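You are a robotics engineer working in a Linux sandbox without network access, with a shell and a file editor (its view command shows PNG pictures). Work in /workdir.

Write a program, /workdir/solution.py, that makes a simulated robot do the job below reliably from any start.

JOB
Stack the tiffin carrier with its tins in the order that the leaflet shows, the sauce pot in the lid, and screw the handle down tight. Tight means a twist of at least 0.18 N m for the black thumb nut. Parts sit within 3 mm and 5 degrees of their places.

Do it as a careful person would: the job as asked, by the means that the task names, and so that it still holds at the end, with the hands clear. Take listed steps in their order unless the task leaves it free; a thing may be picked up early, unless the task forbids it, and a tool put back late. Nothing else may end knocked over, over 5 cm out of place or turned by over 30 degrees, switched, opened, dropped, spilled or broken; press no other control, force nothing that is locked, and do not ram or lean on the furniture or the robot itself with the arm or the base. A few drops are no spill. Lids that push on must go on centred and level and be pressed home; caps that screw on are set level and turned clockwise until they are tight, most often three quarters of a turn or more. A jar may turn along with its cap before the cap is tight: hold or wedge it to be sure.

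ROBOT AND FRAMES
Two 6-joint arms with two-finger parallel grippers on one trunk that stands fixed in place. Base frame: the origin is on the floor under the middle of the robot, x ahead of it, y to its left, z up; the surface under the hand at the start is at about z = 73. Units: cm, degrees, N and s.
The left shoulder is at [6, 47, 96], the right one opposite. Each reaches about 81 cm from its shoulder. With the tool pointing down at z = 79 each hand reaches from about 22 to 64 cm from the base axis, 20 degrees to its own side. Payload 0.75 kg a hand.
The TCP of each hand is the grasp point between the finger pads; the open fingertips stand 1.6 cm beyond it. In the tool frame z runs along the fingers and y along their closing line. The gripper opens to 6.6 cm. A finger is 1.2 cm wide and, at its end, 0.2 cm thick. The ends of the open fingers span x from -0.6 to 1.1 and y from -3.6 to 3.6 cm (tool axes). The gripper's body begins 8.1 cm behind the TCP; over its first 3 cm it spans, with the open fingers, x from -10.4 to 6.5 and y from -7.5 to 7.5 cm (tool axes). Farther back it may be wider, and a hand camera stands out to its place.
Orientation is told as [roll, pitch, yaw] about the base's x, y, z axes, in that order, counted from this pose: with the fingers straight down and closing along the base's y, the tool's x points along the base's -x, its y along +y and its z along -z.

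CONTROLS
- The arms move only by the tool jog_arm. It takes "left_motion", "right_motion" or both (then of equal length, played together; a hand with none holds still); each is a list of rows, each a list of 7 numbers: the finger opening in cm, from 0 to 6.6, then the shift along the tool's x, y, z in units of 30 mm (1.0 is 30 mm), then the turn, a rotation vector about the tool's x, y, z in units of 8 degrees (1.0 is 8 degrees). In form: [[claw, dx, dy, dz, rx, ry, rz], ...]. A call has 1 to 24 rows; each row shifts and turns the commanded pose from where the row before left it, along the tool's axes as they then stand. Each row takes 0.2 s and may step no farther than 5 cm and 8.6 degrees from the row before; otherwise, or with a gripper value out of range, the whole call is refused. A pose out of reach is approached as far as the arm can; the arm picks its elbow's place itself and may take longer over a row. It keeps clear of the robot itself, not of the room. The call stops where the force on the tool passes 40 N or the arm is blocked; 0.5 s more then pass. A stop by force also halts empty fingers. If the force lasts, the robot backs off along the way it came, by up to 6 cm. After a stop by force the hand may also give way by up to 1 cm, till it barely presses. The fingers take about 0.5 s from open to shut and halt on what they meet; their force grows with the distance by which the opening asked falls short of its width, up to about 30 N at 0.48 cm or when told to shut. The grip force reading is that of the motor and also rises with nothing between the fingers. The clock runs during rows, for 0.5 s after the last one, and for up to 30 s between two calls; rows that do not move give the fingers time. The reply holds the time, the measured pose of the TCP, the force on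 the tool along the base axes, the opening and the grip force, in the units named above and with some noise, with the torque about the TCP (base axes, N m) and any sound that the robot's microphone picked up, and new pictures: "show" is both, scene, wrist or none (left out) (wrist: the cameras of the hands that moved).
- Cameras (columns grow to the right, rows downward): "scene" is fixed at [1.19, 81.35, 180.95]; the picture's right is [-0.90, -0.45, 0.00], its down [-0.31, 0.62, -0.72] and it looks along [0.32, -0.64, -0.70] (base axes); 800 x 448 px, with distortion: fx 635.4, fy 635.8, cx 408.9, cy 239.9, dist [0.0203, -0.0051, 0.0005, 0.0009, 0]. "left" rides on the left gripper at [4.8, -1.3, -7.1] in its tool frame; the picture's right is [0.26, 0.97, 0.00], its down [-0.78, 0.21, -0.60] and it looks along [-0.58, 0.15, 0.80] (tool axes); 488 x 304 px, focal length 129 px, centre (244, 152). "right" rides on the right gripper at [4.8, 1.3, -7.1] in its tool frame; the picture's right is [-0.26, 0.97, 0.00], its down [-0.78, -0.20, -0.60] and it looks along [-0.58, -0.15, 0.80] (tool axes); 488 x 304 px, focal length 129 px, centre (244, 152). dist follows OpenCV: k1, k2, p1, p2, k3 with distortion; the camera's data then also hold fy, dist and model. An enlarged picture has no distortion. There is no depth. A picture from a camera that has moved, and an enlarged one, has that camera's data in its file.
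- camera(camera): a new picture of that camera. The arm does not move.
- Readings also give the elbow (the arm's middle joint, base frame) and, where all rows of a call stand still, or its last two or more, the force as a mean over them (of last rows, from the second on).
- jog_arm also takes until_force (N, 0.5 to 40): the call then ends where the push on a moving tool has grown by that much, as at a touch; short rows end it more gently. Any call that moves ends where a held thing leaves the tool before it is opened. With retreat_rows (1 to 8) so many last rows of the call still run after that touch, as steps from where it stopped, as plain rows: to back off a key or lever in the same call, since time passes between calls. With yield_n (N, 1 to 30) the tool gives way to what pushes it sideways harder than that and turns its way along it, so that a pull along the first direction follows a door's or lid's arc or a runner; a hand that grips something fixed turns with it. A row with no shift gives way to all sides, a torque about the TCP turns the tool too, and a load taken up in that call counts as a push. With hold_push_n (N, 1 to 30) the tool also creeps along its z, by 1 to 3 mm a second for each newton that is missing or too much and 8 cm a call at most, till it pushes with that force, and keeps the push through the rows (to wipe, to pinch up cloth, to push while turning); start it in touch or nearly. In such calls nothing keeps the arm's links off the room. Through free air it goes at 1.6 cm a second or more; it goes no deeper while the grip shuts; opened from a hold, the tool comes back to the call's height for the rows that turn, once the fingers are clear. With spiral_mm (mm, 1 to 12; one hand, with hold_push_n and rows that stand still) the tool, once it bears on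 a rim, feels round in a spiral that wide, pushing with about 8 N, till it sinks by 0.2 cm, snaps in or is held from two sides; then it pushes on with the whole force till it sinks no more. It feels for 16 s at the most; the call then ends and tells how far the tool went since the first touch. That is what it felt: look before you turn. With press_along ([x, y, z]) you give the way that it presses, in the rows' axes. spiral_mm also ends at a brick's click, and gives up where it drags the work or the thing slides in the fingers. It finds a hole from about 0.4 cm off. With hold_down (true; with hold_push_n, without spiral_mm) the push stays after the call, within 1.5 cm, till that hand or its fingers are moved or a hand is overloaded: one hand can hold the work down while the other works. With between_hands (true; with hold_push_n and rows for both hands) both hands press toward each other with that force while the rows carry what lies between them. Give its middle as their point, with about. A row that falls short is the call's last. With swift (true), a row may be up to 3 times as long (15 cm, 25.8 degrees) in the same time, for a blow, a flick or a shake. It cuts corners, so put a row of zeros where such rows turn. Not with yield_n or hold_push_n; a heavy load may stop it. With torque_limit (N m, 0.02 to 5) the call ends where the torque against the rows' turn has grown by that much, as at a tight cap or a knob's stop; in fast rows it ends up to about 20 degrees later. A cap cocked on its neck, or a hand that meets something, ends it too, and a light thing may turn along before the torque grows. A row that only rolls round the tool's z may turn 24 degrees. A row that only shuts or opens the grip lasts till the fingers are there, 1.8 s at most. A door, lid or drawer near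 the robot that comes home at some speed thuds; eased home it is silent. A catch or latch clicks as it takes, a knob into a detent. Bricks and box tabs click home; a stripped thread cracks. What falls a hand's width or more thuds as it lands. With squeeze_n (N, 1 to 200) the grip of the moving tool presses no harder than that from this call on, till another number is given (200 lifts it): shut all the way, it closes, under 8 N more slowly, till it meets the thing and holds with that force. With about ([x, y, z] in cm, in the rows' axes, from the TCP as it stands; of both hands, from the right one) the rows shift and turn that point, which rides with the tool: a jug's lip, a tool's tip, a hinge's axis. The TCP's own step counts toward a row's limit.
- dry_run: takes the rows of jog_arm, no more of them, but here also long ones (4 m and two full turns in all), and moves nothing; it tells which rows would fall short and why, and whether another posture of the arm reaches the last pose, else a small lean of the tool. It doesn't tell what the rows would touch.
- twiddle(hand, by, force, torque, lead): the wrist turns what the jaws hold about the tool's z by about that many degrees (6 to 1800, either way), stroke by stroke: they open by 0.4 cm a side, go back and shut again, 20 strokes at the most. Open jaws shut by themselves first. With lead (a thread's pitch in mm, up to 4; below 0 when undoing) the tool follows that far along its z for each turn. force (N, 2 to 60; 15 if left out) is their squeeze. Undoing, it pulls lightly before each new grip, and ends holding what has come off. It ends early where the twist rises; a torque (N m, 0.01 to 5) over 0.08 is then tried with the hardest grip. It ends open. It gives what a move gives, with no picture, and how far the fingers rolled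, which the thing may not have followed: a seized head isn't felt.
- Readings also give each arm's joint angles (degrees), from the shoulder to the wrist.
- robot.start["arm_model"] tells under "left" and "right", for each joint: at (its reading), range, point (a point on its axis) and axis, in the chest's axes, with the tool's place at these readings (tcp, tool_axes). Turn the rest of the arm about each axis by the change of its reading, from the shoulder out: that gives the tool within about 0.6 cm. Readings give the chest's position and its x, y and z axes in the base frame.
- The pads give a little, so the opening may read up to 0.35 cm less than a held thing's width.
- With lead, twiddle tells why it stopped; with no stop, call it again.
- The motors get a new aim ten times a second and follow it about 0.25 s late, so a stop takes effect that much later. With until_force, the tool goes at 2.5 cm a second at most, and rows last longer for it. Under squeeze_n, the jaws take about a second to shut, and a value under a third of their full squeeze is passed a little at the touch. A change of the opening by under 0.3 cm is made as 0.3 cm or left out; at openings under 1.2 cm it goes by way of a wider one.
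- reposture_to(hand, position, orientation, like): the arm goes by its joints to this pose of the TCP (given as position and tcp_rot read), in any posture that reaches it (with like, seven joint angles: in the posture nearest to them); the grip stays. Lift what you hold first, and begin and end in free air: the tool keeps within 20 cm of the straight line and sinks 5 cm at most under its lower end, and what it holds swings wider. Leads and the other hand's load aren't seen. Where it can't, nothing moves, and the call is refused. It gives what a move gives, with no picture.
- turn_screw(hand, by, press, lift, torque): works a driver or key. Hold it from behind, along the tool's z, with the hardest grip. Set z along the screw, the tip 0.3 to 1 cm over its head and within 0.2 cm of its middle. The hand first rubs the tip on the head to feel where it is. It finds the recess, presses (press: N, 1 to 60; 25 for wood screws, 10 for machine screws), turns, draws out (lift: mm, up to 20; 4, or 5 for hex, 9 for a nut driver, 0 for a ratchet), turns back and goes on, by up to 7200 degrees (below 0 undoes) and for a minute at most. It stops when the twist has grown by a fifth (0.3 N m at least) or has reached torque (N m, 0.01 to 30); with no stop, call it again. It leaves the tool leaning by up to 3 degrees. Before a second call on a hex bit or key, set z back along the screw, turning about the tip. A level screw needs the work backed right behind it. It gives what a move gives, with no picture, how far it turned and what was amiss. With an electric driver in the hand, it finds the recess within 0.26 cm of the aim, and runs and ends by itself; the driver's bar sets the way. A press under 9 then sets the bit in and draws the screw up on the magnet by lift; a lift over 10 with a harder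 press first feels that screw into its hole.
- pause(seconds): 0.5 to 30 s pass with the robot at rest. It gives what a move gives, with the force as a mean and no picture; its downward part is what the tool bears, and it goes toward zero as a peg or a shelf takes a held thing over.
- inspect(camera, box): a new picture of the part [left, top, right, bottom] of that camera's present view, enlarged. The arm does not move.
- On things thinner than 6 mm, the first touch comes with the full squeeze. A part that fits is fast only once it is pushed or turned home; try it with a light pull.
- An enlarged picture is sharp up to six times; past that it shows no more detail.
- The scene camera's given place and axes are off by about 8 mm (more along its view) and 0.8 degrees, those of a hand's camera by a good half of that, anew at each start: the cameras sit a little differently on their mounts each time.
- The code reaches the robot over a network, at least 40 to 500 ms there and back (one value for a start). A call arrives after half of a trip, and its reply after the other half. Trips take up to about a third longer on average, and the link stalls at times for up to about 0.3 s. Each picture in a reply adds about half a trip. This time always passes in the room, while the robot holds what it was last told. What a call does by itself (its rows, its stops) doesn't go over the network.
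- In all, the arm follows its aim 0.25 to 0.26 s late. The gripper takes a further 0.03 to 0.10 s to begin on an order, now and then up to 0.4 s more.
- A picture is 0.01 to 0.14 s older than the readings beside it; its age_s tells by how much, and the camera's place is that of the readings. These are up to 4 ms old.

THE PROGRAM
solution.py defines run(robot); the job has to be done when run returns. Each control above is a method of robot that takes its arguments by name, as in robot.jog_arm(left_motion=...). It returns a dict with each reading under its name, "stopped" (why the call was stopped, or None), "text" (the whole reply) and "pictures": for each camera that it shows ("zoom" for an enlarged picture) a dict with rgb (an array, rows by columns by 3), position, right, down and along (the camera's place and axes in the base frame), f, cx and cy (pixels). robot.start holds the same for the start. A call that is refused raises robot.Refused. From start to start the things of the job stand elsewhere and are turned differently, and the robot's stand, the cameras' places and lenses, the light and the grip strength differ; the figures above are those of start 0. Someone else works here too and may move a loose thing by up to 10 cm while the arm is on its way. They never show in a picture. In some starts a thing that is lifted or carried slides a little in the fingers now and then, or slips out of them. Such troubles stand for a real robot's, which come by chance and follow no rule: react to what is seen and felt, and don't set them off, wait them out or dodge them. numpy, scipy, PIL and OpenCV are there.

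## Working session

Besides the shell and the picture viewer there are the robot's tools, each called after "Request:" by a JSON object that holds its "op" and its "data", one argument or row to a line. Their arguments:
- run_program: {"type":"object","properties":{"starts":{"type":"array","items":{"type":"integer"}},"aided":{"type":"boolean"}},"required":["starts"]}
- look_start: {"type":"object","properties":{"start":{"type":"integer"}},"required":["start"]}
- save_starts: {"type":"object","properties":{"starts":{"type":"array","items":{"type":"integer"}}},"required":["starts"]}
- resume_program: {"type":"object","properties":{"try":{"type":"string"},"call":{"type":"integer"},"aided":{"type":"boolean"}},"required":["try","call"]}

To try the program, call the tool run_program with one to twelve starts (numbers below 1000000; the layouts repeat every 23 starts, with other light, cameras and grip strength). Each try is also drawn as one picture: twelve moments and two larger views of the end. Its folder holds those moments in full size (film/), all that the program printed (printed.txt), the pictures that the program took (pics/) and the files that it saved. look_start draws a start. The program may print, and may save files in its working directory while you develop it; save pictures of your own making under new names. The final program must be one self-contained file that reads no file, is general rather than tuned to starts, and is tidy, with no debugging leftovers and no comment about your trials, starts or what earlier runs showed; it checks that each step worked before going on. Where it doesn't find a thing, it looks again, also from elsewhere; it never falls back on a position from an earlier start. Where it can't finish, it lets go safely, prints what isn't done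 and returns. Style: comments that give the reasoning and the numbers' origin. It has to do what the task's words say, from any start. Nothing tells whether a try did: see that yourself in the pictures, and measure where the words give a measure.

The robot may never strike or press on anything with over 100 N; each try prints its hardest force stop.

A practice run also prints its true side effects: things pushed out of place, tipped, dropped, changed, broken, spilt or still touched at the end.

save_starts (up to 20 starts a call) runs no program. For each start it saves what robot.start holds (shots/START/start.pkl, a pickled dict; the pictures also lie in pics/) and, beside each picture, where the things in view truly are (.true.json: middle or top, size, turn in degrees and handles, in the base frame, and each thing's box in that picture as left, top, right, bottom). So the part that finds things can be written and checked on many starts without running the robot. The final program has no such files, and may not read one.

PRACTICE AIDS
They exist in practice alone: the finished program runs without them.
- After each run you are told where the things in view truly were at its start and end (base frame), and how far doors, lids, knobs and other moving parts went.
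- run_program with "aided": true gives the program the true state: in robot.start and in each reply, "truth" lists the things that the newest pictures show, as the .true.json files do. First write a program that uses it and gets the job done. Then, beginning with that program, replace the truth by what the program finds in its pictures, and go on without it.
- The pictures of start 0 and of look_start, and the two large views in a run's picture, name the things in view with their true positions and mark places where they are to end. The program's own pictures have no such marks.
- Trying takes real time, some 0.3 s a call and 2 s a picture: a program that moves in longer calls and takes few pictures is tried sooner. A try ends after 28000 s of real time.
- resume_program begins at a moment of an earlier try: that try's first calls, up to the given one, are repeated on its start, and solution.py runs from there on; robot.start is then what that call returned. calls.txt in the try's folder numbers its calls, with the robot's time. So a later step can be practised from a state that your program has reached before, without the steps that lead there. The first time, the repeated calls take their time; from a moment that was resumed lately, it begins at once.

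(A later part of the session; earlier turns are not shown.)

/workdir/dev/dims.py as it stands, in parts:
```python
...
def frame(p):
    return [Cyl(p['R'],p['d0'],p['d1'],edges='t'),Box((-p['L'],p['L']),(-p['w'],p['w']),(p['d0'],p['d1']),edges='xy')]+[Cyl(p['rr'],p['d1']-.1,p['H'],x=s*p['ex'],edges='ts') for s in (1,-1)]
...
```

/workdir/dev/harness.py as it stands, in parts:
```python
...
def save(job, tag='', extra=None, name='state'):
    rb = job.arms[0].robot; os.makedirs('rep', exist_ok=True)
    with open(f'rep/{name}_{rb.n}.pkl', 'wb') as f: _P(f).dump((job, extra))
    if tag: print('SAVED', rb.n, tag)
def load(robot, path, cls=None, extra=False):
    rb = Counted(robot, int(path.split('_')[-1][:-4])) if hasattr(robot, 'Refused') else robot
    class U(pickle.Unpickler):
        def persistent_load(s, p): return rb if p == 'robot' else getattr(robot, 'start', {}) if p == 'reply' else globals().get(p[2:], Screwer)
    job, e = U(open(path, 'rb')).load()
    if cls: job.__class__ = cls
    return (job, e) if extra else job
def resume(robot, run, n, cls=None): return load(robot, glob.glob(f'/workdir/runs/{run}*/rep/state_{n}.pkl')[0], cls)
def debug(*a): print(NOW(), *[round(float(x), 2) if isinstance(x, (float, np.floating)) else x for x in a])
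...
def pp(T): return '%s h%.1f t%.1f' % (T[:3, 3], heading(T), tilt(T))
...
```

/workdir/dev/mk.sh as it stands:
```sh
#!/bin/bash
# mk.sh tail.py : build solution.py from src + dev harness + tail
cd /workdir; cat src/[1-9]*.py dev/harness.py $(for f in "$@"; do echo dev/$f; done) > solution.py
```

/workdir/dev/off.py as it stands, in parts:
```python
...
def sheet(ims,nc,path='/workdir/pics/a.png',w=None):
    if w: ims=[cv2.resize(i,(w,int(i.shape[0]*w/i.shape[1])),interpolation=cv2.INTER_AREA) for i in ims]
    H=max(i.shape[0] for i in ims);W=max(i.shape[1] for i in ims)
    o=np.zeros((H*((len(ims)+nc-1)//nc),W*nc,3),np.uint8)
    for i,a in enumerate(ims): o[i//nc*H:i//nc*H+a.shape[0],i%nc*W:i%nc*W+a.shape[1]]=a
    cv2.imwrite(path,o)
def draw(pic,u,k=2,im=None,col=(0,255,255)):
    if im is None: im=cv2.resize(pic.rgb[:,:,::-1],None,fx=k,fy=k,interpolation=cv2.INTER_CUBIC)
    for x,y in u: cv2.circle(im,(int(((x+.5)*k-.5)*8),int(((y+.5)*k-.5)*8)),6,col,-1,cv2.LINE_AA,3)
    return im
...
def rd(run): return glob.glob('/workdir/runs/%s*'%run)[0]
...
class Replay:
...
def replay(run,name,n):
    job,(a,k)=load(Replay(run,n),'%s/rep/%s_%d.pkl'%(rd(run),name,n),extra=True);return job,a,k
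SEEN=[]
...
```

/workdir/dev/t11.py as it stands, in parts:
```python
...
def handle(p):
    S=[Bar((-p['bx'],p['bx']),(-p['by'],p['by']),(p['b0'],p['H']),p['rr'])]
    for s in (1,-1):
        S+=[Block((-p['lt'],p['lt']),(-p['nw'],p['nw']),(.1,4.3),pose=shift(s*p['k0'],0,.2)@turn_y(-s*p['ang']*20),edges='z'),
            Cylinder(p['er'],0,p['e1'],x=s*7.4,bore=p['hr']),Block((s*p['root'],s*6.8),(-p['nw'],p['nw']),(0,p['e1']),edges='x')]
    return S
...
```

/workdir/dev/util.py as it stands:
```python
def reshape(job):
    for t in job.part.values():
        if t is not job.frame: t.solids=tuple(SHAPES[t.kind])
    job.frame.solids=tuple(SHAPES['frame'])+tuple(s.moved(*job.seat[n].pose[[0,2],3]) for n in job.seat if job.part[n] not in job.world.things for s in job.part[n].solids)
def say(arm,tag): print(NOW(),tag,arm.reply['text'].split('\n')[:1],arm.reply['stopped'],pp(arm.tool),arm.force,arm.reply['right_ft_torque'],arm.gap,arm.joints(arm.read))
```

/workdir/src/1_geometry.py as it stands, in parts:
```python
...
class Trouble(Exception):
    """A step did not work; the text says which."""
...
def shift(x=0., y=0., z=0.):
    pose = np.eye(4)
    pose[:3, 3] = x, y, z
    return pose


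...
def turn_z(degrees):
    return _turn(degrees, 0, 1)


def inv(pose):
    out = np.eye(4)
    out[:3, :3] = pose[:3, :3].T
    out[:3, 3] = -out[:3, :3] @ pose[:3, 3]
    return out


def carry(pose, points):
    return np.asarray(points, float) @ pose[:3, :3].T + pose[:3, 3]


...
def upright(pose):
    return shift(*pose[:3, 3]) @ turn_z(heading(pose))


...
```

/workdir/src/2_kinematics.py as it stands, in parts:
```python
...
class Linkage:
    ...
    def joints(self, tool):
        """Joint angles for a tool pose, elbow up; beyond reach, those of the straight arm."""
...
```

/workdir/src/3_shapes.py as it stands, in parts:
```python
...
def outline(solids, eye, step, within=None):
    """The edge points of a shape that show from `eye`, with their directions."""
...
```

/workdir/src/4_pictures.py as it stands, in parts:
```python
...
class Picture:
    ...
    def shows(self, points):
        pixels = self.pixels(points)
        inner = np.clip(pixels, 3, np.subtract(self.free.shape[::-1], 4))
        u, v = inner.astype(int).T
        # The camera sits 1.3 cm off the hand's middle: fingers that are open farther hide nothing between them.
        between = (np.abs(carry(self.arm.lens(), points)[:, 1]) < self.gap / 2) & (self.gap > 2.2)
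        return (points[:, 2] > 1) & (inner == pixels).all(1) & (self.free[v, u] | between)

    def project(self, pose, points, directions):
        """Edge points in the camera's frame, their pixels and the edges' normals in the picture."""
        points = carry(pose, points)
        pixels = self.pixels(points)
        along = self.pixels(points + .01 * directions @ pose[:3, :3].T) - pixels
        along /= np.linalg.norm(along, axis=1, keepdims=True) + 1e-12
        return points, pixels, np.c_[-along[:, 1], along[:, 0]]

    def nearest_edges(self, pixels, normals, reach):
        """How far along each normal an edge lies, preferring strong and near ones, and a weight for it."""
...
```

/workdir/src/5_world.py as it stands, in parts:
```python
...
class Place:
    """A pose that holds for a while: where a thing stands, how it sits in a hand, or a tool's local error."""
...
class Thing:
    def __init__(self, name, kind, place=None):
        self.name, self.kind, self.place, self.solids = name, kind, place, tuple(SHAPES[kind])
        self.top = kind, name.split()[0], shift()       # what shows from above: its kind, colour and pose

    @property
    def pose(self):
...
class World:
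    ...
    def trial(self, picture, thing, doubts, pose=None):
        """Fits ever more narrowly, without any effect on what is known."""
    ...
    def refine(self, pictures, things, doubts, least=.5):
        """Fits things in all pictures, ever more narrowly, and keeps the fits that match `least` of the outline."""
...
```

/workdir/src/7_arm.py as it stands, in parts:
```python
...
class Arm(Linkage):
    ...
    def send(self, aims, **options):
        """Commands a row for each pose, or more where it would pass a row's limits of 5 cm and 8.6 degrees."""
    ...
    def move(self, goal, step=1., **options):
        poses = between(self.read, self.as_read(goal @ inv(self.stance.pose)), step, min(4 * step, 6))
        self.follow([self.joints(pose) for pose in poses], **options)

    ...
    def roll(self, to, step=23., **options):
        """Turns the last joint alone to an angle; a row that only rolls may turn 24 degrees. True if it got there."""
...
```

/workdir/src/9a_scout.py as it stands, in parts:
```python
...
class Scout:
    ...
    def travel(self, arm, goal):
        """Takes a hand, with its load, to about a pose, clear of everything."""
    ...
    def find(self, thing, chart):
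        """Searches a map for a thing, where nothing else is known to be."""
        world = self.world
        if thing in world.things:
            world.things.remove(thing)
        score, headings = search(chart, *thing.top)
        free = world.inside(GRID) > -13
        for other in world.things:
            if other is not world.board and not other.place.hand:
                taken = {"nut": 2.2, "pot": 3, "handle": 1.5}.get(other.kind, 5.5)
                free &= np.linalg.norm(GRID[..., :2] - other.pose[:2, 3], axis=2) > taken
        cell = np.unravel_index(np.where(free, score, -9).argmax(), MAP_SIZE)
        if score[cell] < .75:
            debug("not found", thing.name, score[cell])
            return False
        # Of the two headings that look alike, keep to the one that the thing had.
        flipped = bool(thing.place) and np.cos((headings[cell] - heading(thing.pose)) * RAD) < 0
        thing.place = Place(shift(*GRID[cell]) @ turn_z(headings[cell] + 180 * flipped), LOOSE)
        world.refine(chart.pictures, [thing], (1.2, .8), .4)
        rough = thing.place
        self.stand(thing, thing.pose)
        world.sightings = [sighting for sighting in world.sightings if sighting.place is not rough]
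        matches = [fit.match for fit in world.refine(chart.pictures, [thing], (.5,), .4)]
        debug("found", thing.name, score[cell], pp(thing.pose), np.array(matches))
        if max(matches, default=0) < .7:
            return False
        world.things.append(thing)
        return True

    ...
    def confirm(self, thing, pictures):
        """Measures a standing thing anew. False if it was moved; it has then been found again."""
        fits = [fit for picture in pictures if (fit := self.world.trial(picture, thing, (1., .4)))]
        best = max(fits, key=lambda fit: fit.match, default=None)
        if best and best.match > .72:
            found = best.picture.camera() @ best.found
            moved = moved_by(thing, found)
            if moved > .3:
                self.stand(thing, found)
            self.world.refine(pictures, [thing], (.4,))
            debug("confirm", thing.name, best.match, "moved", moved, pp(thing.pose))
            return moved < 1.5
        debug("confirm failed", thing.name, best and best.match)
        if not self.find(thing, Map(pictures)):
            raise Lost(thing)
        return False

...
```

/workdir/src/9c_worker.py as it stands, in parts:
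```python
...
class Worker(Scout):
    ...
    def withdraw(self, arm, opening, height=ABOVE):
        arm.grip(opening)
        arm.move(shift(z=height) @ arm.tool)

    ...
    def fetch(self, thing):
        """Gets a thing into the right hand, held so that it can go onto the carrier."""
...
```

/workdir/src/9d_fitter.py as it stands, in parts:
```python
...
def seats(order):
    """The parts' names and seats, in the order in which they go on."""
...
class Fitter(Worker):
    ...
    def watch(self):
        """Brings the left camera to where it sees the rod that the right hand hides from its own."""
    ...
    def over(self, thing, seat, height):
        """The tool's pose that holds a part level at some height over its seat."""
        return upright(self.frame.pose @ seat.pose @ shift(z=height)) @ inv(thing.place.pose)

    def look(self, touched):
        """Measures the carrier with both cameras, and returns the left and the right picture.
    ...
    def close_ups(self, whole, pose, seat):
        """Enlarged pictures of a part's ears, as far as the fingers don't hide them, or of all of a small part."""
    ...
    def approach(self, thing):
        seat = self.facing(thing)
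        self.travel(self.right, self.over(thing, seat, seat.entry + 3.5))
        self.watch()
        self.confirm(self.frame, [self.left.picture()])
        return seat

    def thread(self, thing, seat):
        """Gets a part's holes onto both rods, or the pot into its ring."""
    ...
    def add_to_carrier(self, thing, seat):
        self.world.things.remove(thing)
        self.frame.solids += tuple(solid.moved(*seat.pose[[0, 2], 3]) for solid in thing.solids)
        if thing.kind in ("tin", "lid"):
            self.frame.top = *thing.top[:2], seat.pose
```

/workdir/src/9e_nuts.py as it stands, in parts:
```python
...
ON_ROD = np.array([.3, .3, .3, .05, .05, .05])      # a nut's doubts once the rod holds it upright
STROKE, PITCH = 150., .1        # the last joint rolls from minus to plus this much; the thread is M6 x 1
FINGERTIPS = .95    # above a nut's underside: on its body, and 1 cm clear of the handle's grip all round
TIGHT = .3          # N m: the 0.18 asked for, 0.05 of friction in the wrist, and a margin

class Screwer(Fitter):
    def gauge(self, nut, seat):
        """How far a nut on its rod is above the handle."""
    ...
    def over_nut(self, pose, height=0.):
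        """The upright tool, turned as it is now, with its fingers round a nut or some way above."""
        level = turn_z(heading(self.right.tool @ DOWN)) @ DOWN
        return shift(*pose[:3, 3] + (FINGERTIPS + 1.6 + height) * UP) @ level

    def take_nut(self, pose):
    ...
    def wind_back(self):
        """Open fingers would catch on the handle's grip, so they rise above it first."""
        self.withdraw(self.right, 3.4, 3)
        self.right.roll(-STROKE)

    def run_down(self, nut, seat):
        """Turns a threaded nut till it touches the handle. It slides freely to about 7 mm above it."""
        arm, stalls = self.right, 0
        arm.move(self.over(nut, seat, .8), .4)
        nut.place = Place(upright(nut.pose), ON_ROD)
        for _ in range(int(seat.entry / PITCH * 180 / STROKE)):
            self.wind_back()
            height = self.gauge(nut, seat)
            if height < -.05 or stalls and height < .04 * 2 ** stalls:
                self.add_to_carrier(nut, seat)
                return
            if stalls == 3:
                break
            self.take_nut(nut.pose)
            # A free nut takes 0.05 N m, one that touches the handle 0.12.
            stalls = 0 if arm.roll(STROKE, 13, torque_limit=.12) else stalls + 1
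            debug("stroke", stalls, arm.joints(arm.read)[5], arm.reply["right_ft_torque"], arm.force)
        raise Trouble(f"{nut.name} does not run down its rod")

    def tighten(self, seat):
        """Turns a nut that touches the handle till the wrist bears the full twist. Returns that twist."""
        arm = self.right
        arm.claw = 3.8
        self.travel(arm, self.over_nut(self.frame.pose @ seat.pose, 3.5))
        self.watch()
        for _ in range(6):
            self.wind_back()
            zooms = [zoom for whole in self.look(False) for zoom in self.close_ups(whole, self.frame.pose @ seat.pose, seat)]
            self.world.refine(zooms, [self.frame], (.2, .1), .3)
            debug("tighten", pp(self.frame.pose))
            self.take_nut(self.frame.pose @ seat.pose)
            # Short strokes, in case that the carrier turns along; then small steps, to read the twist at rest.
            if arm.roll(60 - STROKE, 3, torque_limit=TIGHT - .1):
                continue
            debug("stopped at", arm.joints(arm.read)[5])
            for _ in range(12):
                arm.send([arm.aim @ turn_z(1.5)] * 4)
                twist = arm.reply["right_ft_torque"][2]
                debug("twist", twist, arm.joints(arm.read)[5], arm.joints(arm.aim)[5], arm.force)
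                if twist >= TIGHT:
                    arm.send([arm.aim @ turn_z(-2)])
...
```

```bash
cd /workdir && cat runs/030_start5/printed.txt | cut -c1-220 | tail -30; tail -3 runs/025_start5/printed.txt; ls -la --time-style=full-iso runs/025_start5/rep | sed -n '4p;$p'; ls -la --time-style=full-iso runs/025_start5/ ; tail -3 runs/025_start5/calls.txt | cut -c1-200
```

```text
['stopped', 'text', 'time', 'left_position', 'left_tcp_rot', 'left_ft_force', 'left_ft_torque', 'left_finger_gap', 'left_grip_force', 'left_joint angles', 'left_elbow', 'right_position', 'right_tcp_rot', 'right_ft_force'
12.9 11.4 [0.24, -0.05, 0.1] [-2.6 -1.6  0.1] None [([43.0, -12.4, 83.0], -54.0, 0), ([43.0, -12.4, 89.8], 126.0, 1)]
22.9 21.7 [0.18, -0.11, 0.08] [-3.1 -3.6 -1.4] None [([43.0, -12.5, 83.0], -54.0, 0), ([43.0, -12.4, 89.8], 126.0, 1)]
32.9 31.1 [0.12, 0.05, 0.15] [ 0.9 -0.9  0. ] None [([43.0, -12.4, 83.0], -54.0, 0), ([43.0, -12.4, 89.9], 126.0, 1)]
42.9 41.4 [0.08, 0.2, 0.12] [2.4 2.8 3.1] None [([43.0, -12.4, 83.0], -54.0, 0), ([43.0, -12.4, 89.9], 126.0, 1)]
52.9 51.7 [-0.04, 0.27, 0.11] [2.2 3.3 2.9] None [([43.0, -12.4, 83.0], -54.0, 0), ([43.0, -12.4, 89.9], 126.0, 2)]
62.9 61.1 [-0.37, 0.26, 0.12] [4.9 4.1 5.3] None [([43.0, -12.4, 83.0], -54.0, 0), ([43.0, -12.4, 89.9], 126.0, 2)]
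72.9 71.6 [0.13, 0.15, 0.14] [0.6 0.1 1.3] None [([43.0, -12.4, 83.0], -54.0, 0), ([43.0, -12.4, 89.9], 126.0, 2)]
82.9 81.2 [-0.33, 0.23, 0.12] [3.3 3.1 5.7] None [([43.0, -12.4, 83.0], -54.0, 0), ([43.0, -12.4, 89.9], 126.0, 2)]
92.9 91.2 [0.06, -0.03, 0.15] [-2.3 -3.9  0.9] None [([43.0, -12.4, 83.0], -55.0, 0), ([43.0, -12.4, 89.9], 126.0, 2)]
102.9 101.4 [-0.24, 0.27, 0.16] [4.1 3.  5.7] None [([43.0, -12.4, 83.0], -55.0, 0), ([43.0, -12.4, 90.0], 126.0, 2)]
112.9 111.6 [0.12, 0.2, 0.13] [-2.7 -4.7  0.1] None [([42.9, -12.4, 83.0], -55.0, 0), ([42.9, -12.4, 90.0], 125.0, 2)]
122.9 119.3 [0.16, 0.05, 0.49] [ 0.7 -2.5  0.3] None [([42.8, -12.7, 83.0], -59.0, 0), ([42.8, -12.6, 90.0], 121.0, 3)]
132.9 130.2 [0.06, 0.02, 0.33] [-0.9 -1.4 -0.1] None [([42.8, -12.7, 83.1], -59.0, 0), ([42.8, -12.7, 90.0], 121.0, 3)]
142.9 141.1 [0.19, -0.02, 0.16] [-0.7 -2.1 -0.1] None [([42.8, -12.7, 83.0], -59.0, 0), ([42.9, -12.6, 90.0], 121.0, 3)]
[611] released [-0.33 -0.57  1.14 -0.32  0.82 -0.15] 0.49
SAVED 611 lowered handle
real 782.9067227840424
-rw-r--r-- 1 agent agent    430 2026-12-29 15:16:29.229846854 +0000 0008_left.pkl
-rw-r--r-- 1 agent agent 523775 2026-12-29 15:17:42.327884564 +0000 state_67.pkl
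total 1688
drwxr-xr-x  5 agent agent    4096 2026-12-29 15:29:38.195914758 +0000 .
drwxr-xr-x 23 agent agent    4096 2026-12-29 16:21:46.476046704 +0000 ..
-rw-r--r--  1 agent agent   11905 1970-01-01 00:00:00.000000000 +0000 calls.txt
drwxr-xr-x  2 agent agent    4096 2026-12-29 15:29:38.115914755 +0000 film
-rw-r--r--  1 agent agent 1243763 1970-01-01 00:00:00.000000000 +0000 film.png
-rw-r--r--  1 agent agent  295493 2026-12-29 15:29:20.331914005 +0000 moves.txt
drwxr-xr-x  2 agent agent   20480 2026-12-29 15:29:23.130835330 +0000 pics
-rw-r--r--  1 agent agent   19631 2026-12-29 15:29:24.123914165 +0000 printed.txt
drwxr-xr-x  2 agent agent   20480 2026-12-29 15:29:24.099914164 +0000 rep
-rw-r--r--  1 agent agent   84815 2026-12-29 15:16:20.201697546 +0000 solution.py
609 785.4 s inspect
610 785.7 s inspect
611 785.9 s inspect
```

```bash
cd /workdir/dev && cat > t13.py <<'E'
from off import *
job,(a,k)=load(Replay('031',758),rd('031')+'/rep/gauge_761.pkl',extra=True) if os.path.exists(rd('031')+'/rep/gauge_761.pkl') else (None,(0,0))
print(sorted(os.path.basename(f) for f in glob.glob(rd('031')+'/rep/gauge*')))
E
python t13.py; cat > t13.py <<'E'
from off import *
import sys
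n=int(sys.argv[1])
job,a,k=replay('031','gauge',n)
job.gauge(*a)
W=job.world;ims=[]
for p in SEEN:
    fit=W.trial(p,job.frame,(.1,))
    seen,px,nm=p.project(fit.found,fit.points,np.tile([1.,0,0],(len(fit.points),1)))
    eye=inv(fit.found)[:3,3]
    pts,dirs=outline(job.frame.solids,eye,.05,lambda x:p.shows(carry(fit.found,x)))
    from scipy.spatial import cKDTree
    i=cKDTree(pts).query(fit.points)[1]
    seen,px,nm=p.project(fit.found,fit.points,dirs[i]);off,w=p.nearest_edges(px,nm,2)
    ok=(abs(off)<.8)&(w>0)
    im=draw(p,px[ok],2,None,(0,255,0));im=draw(p,px[~ok],2,im,(0,0,255));ims.append(im);print(fit.match,len(px))
sheet(ims,2)
E
python t13.py 761
```

```text
['gauge_655.pkl', 'gauge_671.pkl', 'gauge_688.pkl', 'gauge_702.pkl', 'gauge_717.pkl', 'gauge_730.pkl', 'gauge_746.pkl', 'gauge_761.pkl', 'gauge_777.pkl']
[] gauge 0.9 [0.46 0.6  0.9  0.87] [ 43.44 -12.54  73.8 ] h125.1 t0.1 [-0.55  0.04  0.31]
0.7571059431524548 387
0.7853535353535354 396
0.43255131964809385 682
0.575 520
```

View /workdir/pics/a.png

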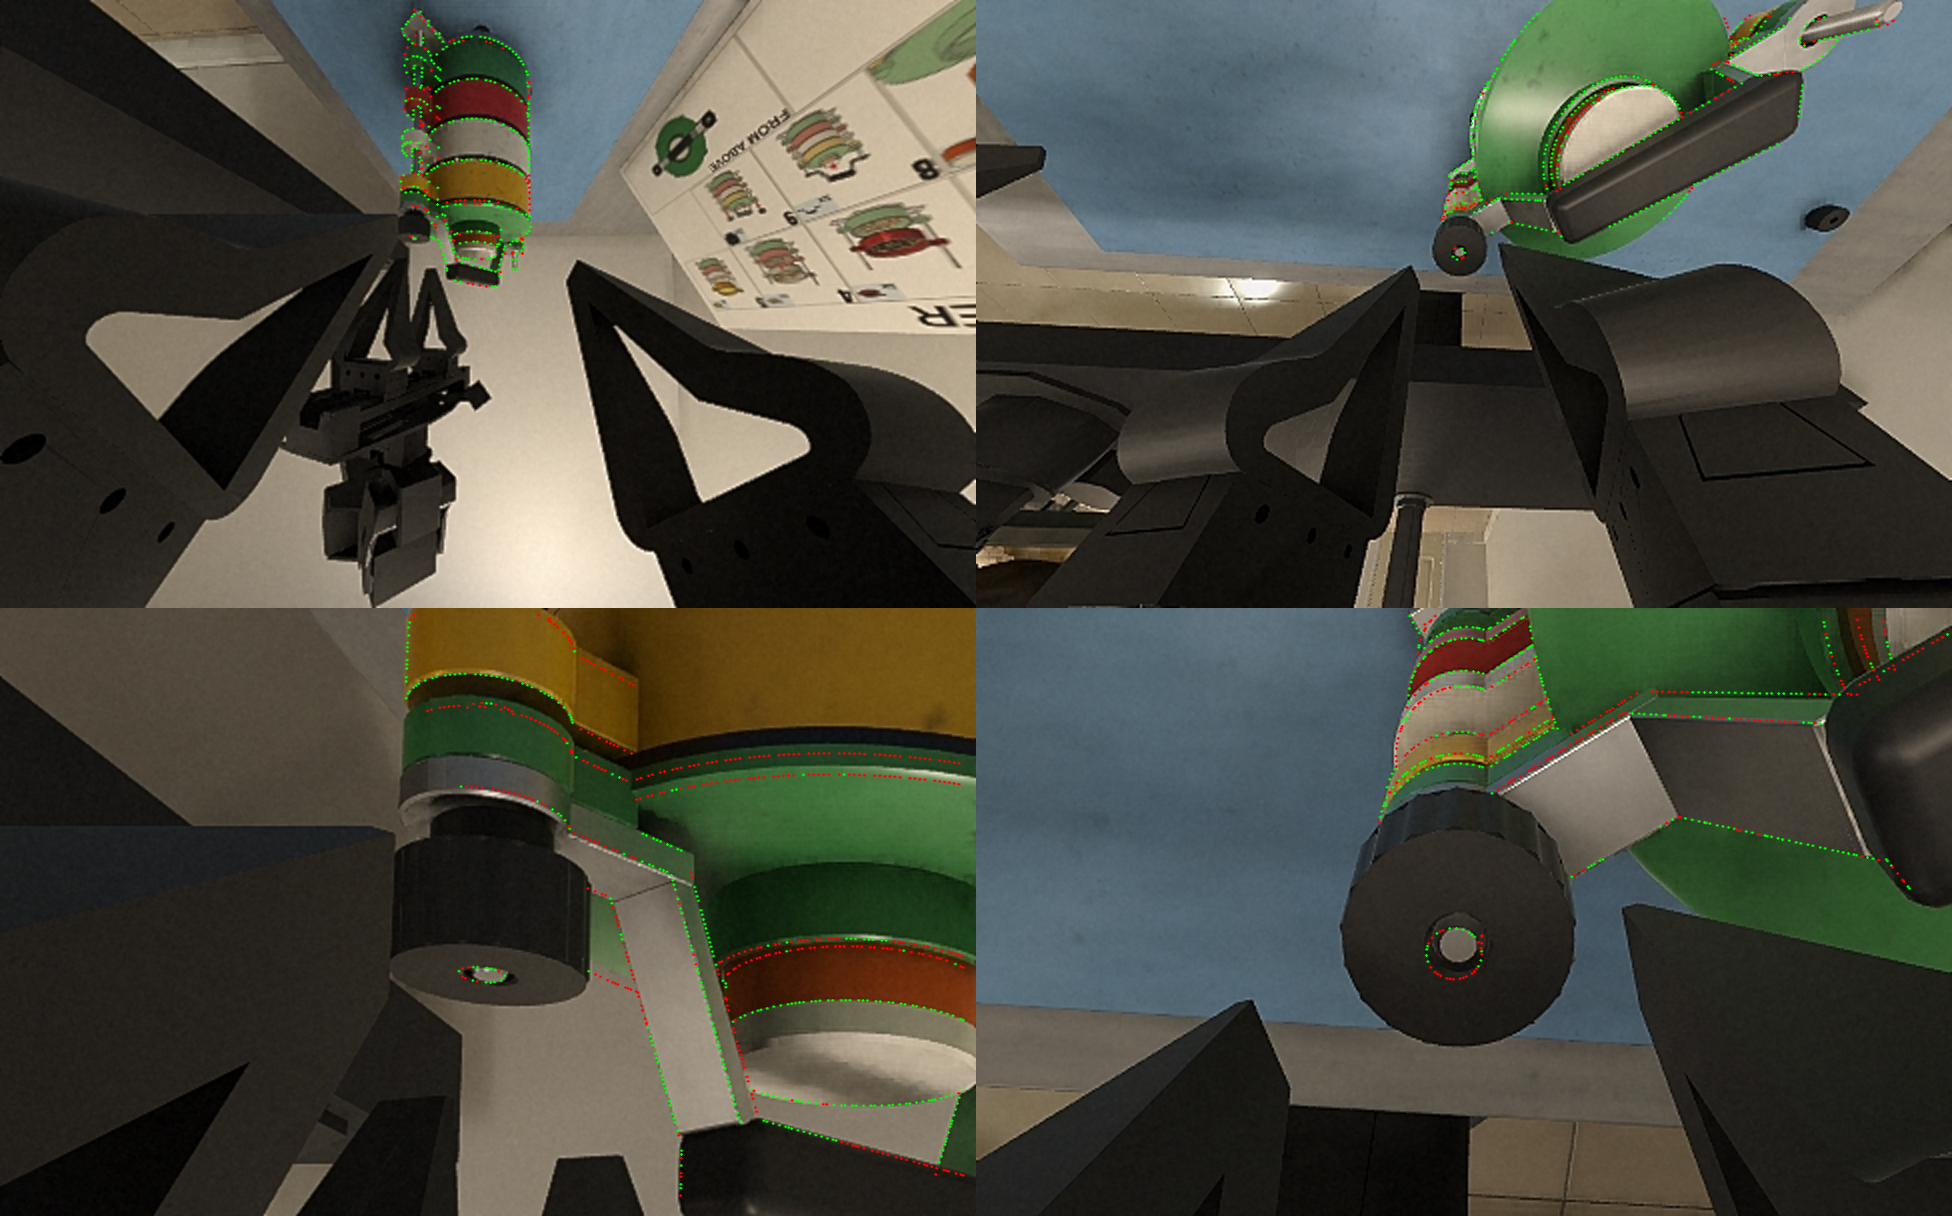

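```bash
cd /workdir && python - <<'E'
import re
def sub(f,a,b):
    s=open(f).read();assert s.count(a)==1,(f,a,s.count(a));open(f,'w').write(s.replace(a,b))
sub('src/5_world.py','''        self.top = kind, name.split()[0], shift()       # what shows from above: its kind, colour and pose
''','''        self.top = kind, name.split()[0], shift()       # what shows from above: its kind, colour and pose
        self.match = .7     # a true fit matches at least this share of its outline, a false one about .4
''')
sub('src/9a_scout.py','if max(matches, default=0) < .7:','if max(matches, default=0) < thing.match:')
sub('src/9a_scout.py','if best and best.match > .72:','if best and best.match > thing.match:')
sub('src/9d_fitter.py','''        if thing.kind in ("tin", "lid"):
            self.frame.top''','''        self.frame.match = .55      # the parts have play on the rods, which the carrier's one shape leaves out
        if thing.kind in ("tin", "lid"):
            self.frame.top''')
s=open('src/9e_nuts.py').read()
i=s.index('    def run_down')
s=s[:i]+'''    def run_down(self, nut, seat):
        """Turns a threaded nut till it is just short of the handle. It slides freely to about 7 mm above it."""
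        arm = self.right
        arm.move(self.over(nut, seat, .8), .4)
        nut.place = Place(upright(nut.pose), ON_ROD)
        for _ in range(int(seat.entry / PITCH * 180 / STROKE)):
            self.wind_back()
            height = self.gauge(nut, seat)
            if height < 1.6 * SLACK:
                self.add_to_carrier(nut, seat)
                return
            self.take_nut(nut.pose)
            arm.roll(min(360 * (height - SLACK) / PITCH - STROKE, STROKE), 13, torque_limit=SNUG)
            debug("stroke", arm.reply["stopped"], arm.joints(arm.read)[5], arm.reply["right_ft_torque"], arm.force)
        raise Trouble(f"{nut.name} does not run down its rod")

    def tighten(self, seat):
        """Turns a nut that is near the handle till the wrist bears the full twist. Returns that twist."""
        arm = self.right
        arm.claw = 3.8
        self.travel(arm, self.over_nut(self.frame.pose @ seat.pose, 3.5))
        self.watch()
        for _ in range(8):
            self.wind_back()
            zooms = [zoom for whole in self.look(False) for zoom in self.close_ups(whole, self.frame.pose @ seat.pose, seat)]
            self.world.refine(zooms, [self.frame], (.2, .1), .3)
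            debug("tighten", pp(self.frame.pose))
            self.take_nut(self.frame.pose @ seat.pose)
            # Short strokes, in case that the carrier turns along; then small steps, to read the twist at rest.
            if all(arm.roll(to - STROKE, 2.1, torque_limit=SNUG) for to in (48, 96, 144)):
                debug("free", arm.reply["right_ft_torque"])
                continue
            debug("stopped at", arm.joints(arm.read)[5], arm.reply["right_ft_torque"], arm.reply["text"][:200])
            for _ in range(25):
                arm.send([arm.aim @ turn_z(1.5)] * 4)
                twist = arm.reply["right_ft_torque"][2]
                debug("twist", twist, arm.joints(arm.read)[5], arm.joints(arm.aim)[5], arm.force, arm.reply.get("sound"))
                if twist >= TIGHT:
                    arm.send([arm.aim @ turn_z(-2)])
                    self.withdraw(arm, 3.4, 4)
                    return twist
        raise Trouble("a nut does not come tight")
'''
s=s.replace('''TIGHT = .3 ''','''SLACK = .05     # a nut stops this far above the handle until the other one is there too
SNUG = .15      # N m: well over the 0.05 that a free nut takes
TIGHT = .3 ''')
open('src/9e_nuts.py','w').write(s)
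E
cat > dev/r2.py <<'E'
def run(robot):
    job=resume(robot,'025',611,Screwer);job.seat=seats(('green','red','white','yellow'));reshape(job);arm=job.right
    for t in list(job.part.values())+[job.world.board]: t.match=.7
    job.frame.match=.55
    for n in ('nut 1','nut 2'):
        t=job.part[n];job.fetch(t);save(job,'fetched');seat=job.approach(t);job.thread(t,seat);save(job,'threaded',seat);job.run_down(t,seat);save(job,'snug')
    for n in ('nut 2','nut 1','nut 2'):
        print(job.tighten(job.seat[n]));save(job,'tight')
E
dev/mk.sh util.py r2.py
```

```text
(no output)
```

Request:
{"op": "resume_program", "data": {
  "try": "025_start5",
  "call": 611,
  "aided": true
}}

```text
start 5: the program ran to its end; ended at 1604 s after 583 calls; force stops 0; side effects: none; picture: runs/032_start5/film.png
truly, at the start (base frame, cm): green enamel tin middle [38.0, -26.8, 75.6], turned -90.0 degrees; red enamel tin middle [53.5, 14.2, 75.6], turned -90.0 degrees; white enamel tin middle [53.5, -26.8, 75.6], turned -90.0 degrees; yellow enamel tin middle [32.9, 17.9, 75.6], turned 98.0 degrees; carrier lid middle [51.8, 36.0, 74.6], turned -157.0 degrees; orange sauce pot middle [37.8, 34.1, 75.1], turned -163.0 degrees; carrier handle middle [51.4, -48.8, 76.4], turned -21.0 degrees; black thumb nut middle [37.8, -45.9, 74.8], turned 65.0 degrees; black thumb nut middle [32.9, -45.1, 74.8], turned -177.0 degrees; carrier frame middle [47.5, -6.3, 83.0], turned -90.0 degrees; blue prep board middle [44.5, -6.3, 73.4], turned -90.0 degrees; tiffin leaflet middle [74.8, -8.6, 86.3], turned -91.0 degrees
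truly, at the end (base frame, cm): green enamel tin middle [43.2, -12.7, 76.3], turned -55.0 degrees; red enamel tin middle [43.3, -12.6, 79.9], turned -56.0 degrees; white enamel tin middle [43.3, -12.6, 83.5], turned 124.0 degrees; yellow enamel tin middle [43.3, -12.7, 87.1], turned 125.0 degrees; carrier lid middle [43.3, -12.7, 89.7], turned 124.0 degrees; orange sauce pot middle [43.3, -12.6, 90.7], turned 16.0 degrees; carrier handle middle [43.3, -12.7, 92.3], turned 125.0 degrees; black thumb nut middle [47.4, -18.8, 91.2], turned -163.0 degrees; black thumb nut middle [39.1, -6.6, 91.3], turned 55.0 degrees; carrier frame middle [43.2, -12.7, 83.0], turned -56.0 degrees; blue prep board middle [44.5, -6.3, 73.4], turned -90.0 degrees; tiffin leaflet middle [74.8, -8.6, 86.3], turned -91.0 degrees
.78 [1.2 0.4 0.5] None
[1125] twist 0.09 -143.24 -140.28 [1.1 1.1 0.4] None
[1126] twist 0.14 -142.03 -138.78 [-2.4 -2.7 -0.5] None
[1127] twist 0.14 -140.58 -137.28 [3.9 4.6 3.9] None
[1128] twist 0.12 -139.37 -135.78 [-1.9 -3.1 -0.9] None
[1129] twist 0.17 -137.77 -134.28 [-2.3 -2.6  0. ] None
[1130] twist 0.14 -136.07 -132.78 [3.5 4.2 4. ] None
[1131] twist 0.12 -134.84 -131.28 [-2.1 -3.8  0.1] None
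[1132] twist 0.13 -133.33 -129.78 [-2.6 -3.4 -0.5] None
[1133] twist 0.13 -131.77 -128.28 [-2.7 -3.   0.4] None
[1134] twist 0.13 -130.27 -126.78 [-1.4 -2.2  0.1] None
[1135] twist 0.13 -128.93 -125.28 [-2.5 -2.8  0. ] None
[1136] twist 0.13 -127.36 -123.78 [-2.6 -4.8  0. ] None
[1137] twist 0.15 -125.87 -122.28 [-2.2 -2.6 -0.1] None
[1138] twist 0.18 -124.34 -120.78 [-2.  -2.2 -0.4] None
[1139] twist 0.15 -122.74 -119.28 [-2.1 -3.3 -0.1] None
[1140] twist 0.14 -121.23 -117.78 [-2.3 -2.2  0. ] None
[1141] twist 0.2 -119.64 -116.28 [1.  0.5 1. ] None
[1142] twist 0.16 -118.31 -114.78 [-2.  -3.2 -0.6] None
[1143] twist 0.15 -117.12 -113.28 [-0.2  0.1  0.6] None
[1144] twist 0.18 -115.51 -111.78 [3.  3.7 3.9] None
[1145] twist 0.19 -113.99 -110.28 [-2.1 -2.9  0.2] None
[1152] tighten [ 43.69 -12.52  73.81] h124.4 t0.2
[1160] take nut [-0.03  0.07 -0.16  0.24  0.11  0.13] [ 0.3  1.4 -0.1]
[1162] stopped at -147.3 [0.38, -0.21, -0.1] time: 1559.9
left_position: [45.33, 4.98, 97.33]
left_tcp_rot: [16.9, -46.6, -118.3]
left_ft_force: [0.7, 0.0, 0.8]
left_ft_torque: [0.02, 0.01, -0.01]
left_finger_gap: 6.56
left_grip_force: 0.0
left_
[1163] twist 0.09 -147.22 -143.5 [-2.9 -2.6  0.9] None
[1164] twist 0.15 -146.03 -142.0 [3.4 4.2 3.2] None
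[1165] twist 0.15 -144.92 -140.5 [-2.2 -2.8  0. ] None
[1166] twist 0.21 -143.8 -139.0 [3.2 3.8 2. ] None
[1167] twist 0.29 -142.51 -137.5 [-2.7 -3.6  0.2] None
[1168] twist 0.28 -141.38 -136.0 [-1.8 -3.7 -0.4] None
[1169] twist 0.31 -139.85 -134.5 [3.2 2.2 2.1] None
0.31
SAVED 1172 tight
[1182] tighten [ 43.68 -12.68  73.79] h123.9 t0.1
[1186] take nut [-0.02  0.01 -0.07 -0.06  0.19  0.15] [0.9 1.  2.5]
[1188] stopped at -149.65 [-0.11, 0.14, -0.12] time: 1595.4
left_position: [45.33, 4.98, 97.33]
left_tcp_rot: [16.9, -46.6, -118.3]
left_ft_force: [-0.2, 0.9, 0.7]
left_ft_torque: [0.03, -0.01, 0.03]
left_finger_gap: 6.56
left_grip_force: 0.0
left
[1189] twist 0.09 -149.74 -148.03 [-1.4 -0.6 -2.6] None
[1190] twist 0.24 -149.31 -146.53 [4.6 2.1 3.8] None
[1191] twist 0.34 -148.68 -145.03 [-0.3 -0.8 -0.5] None
0.34
SAVED 1194 tight
```

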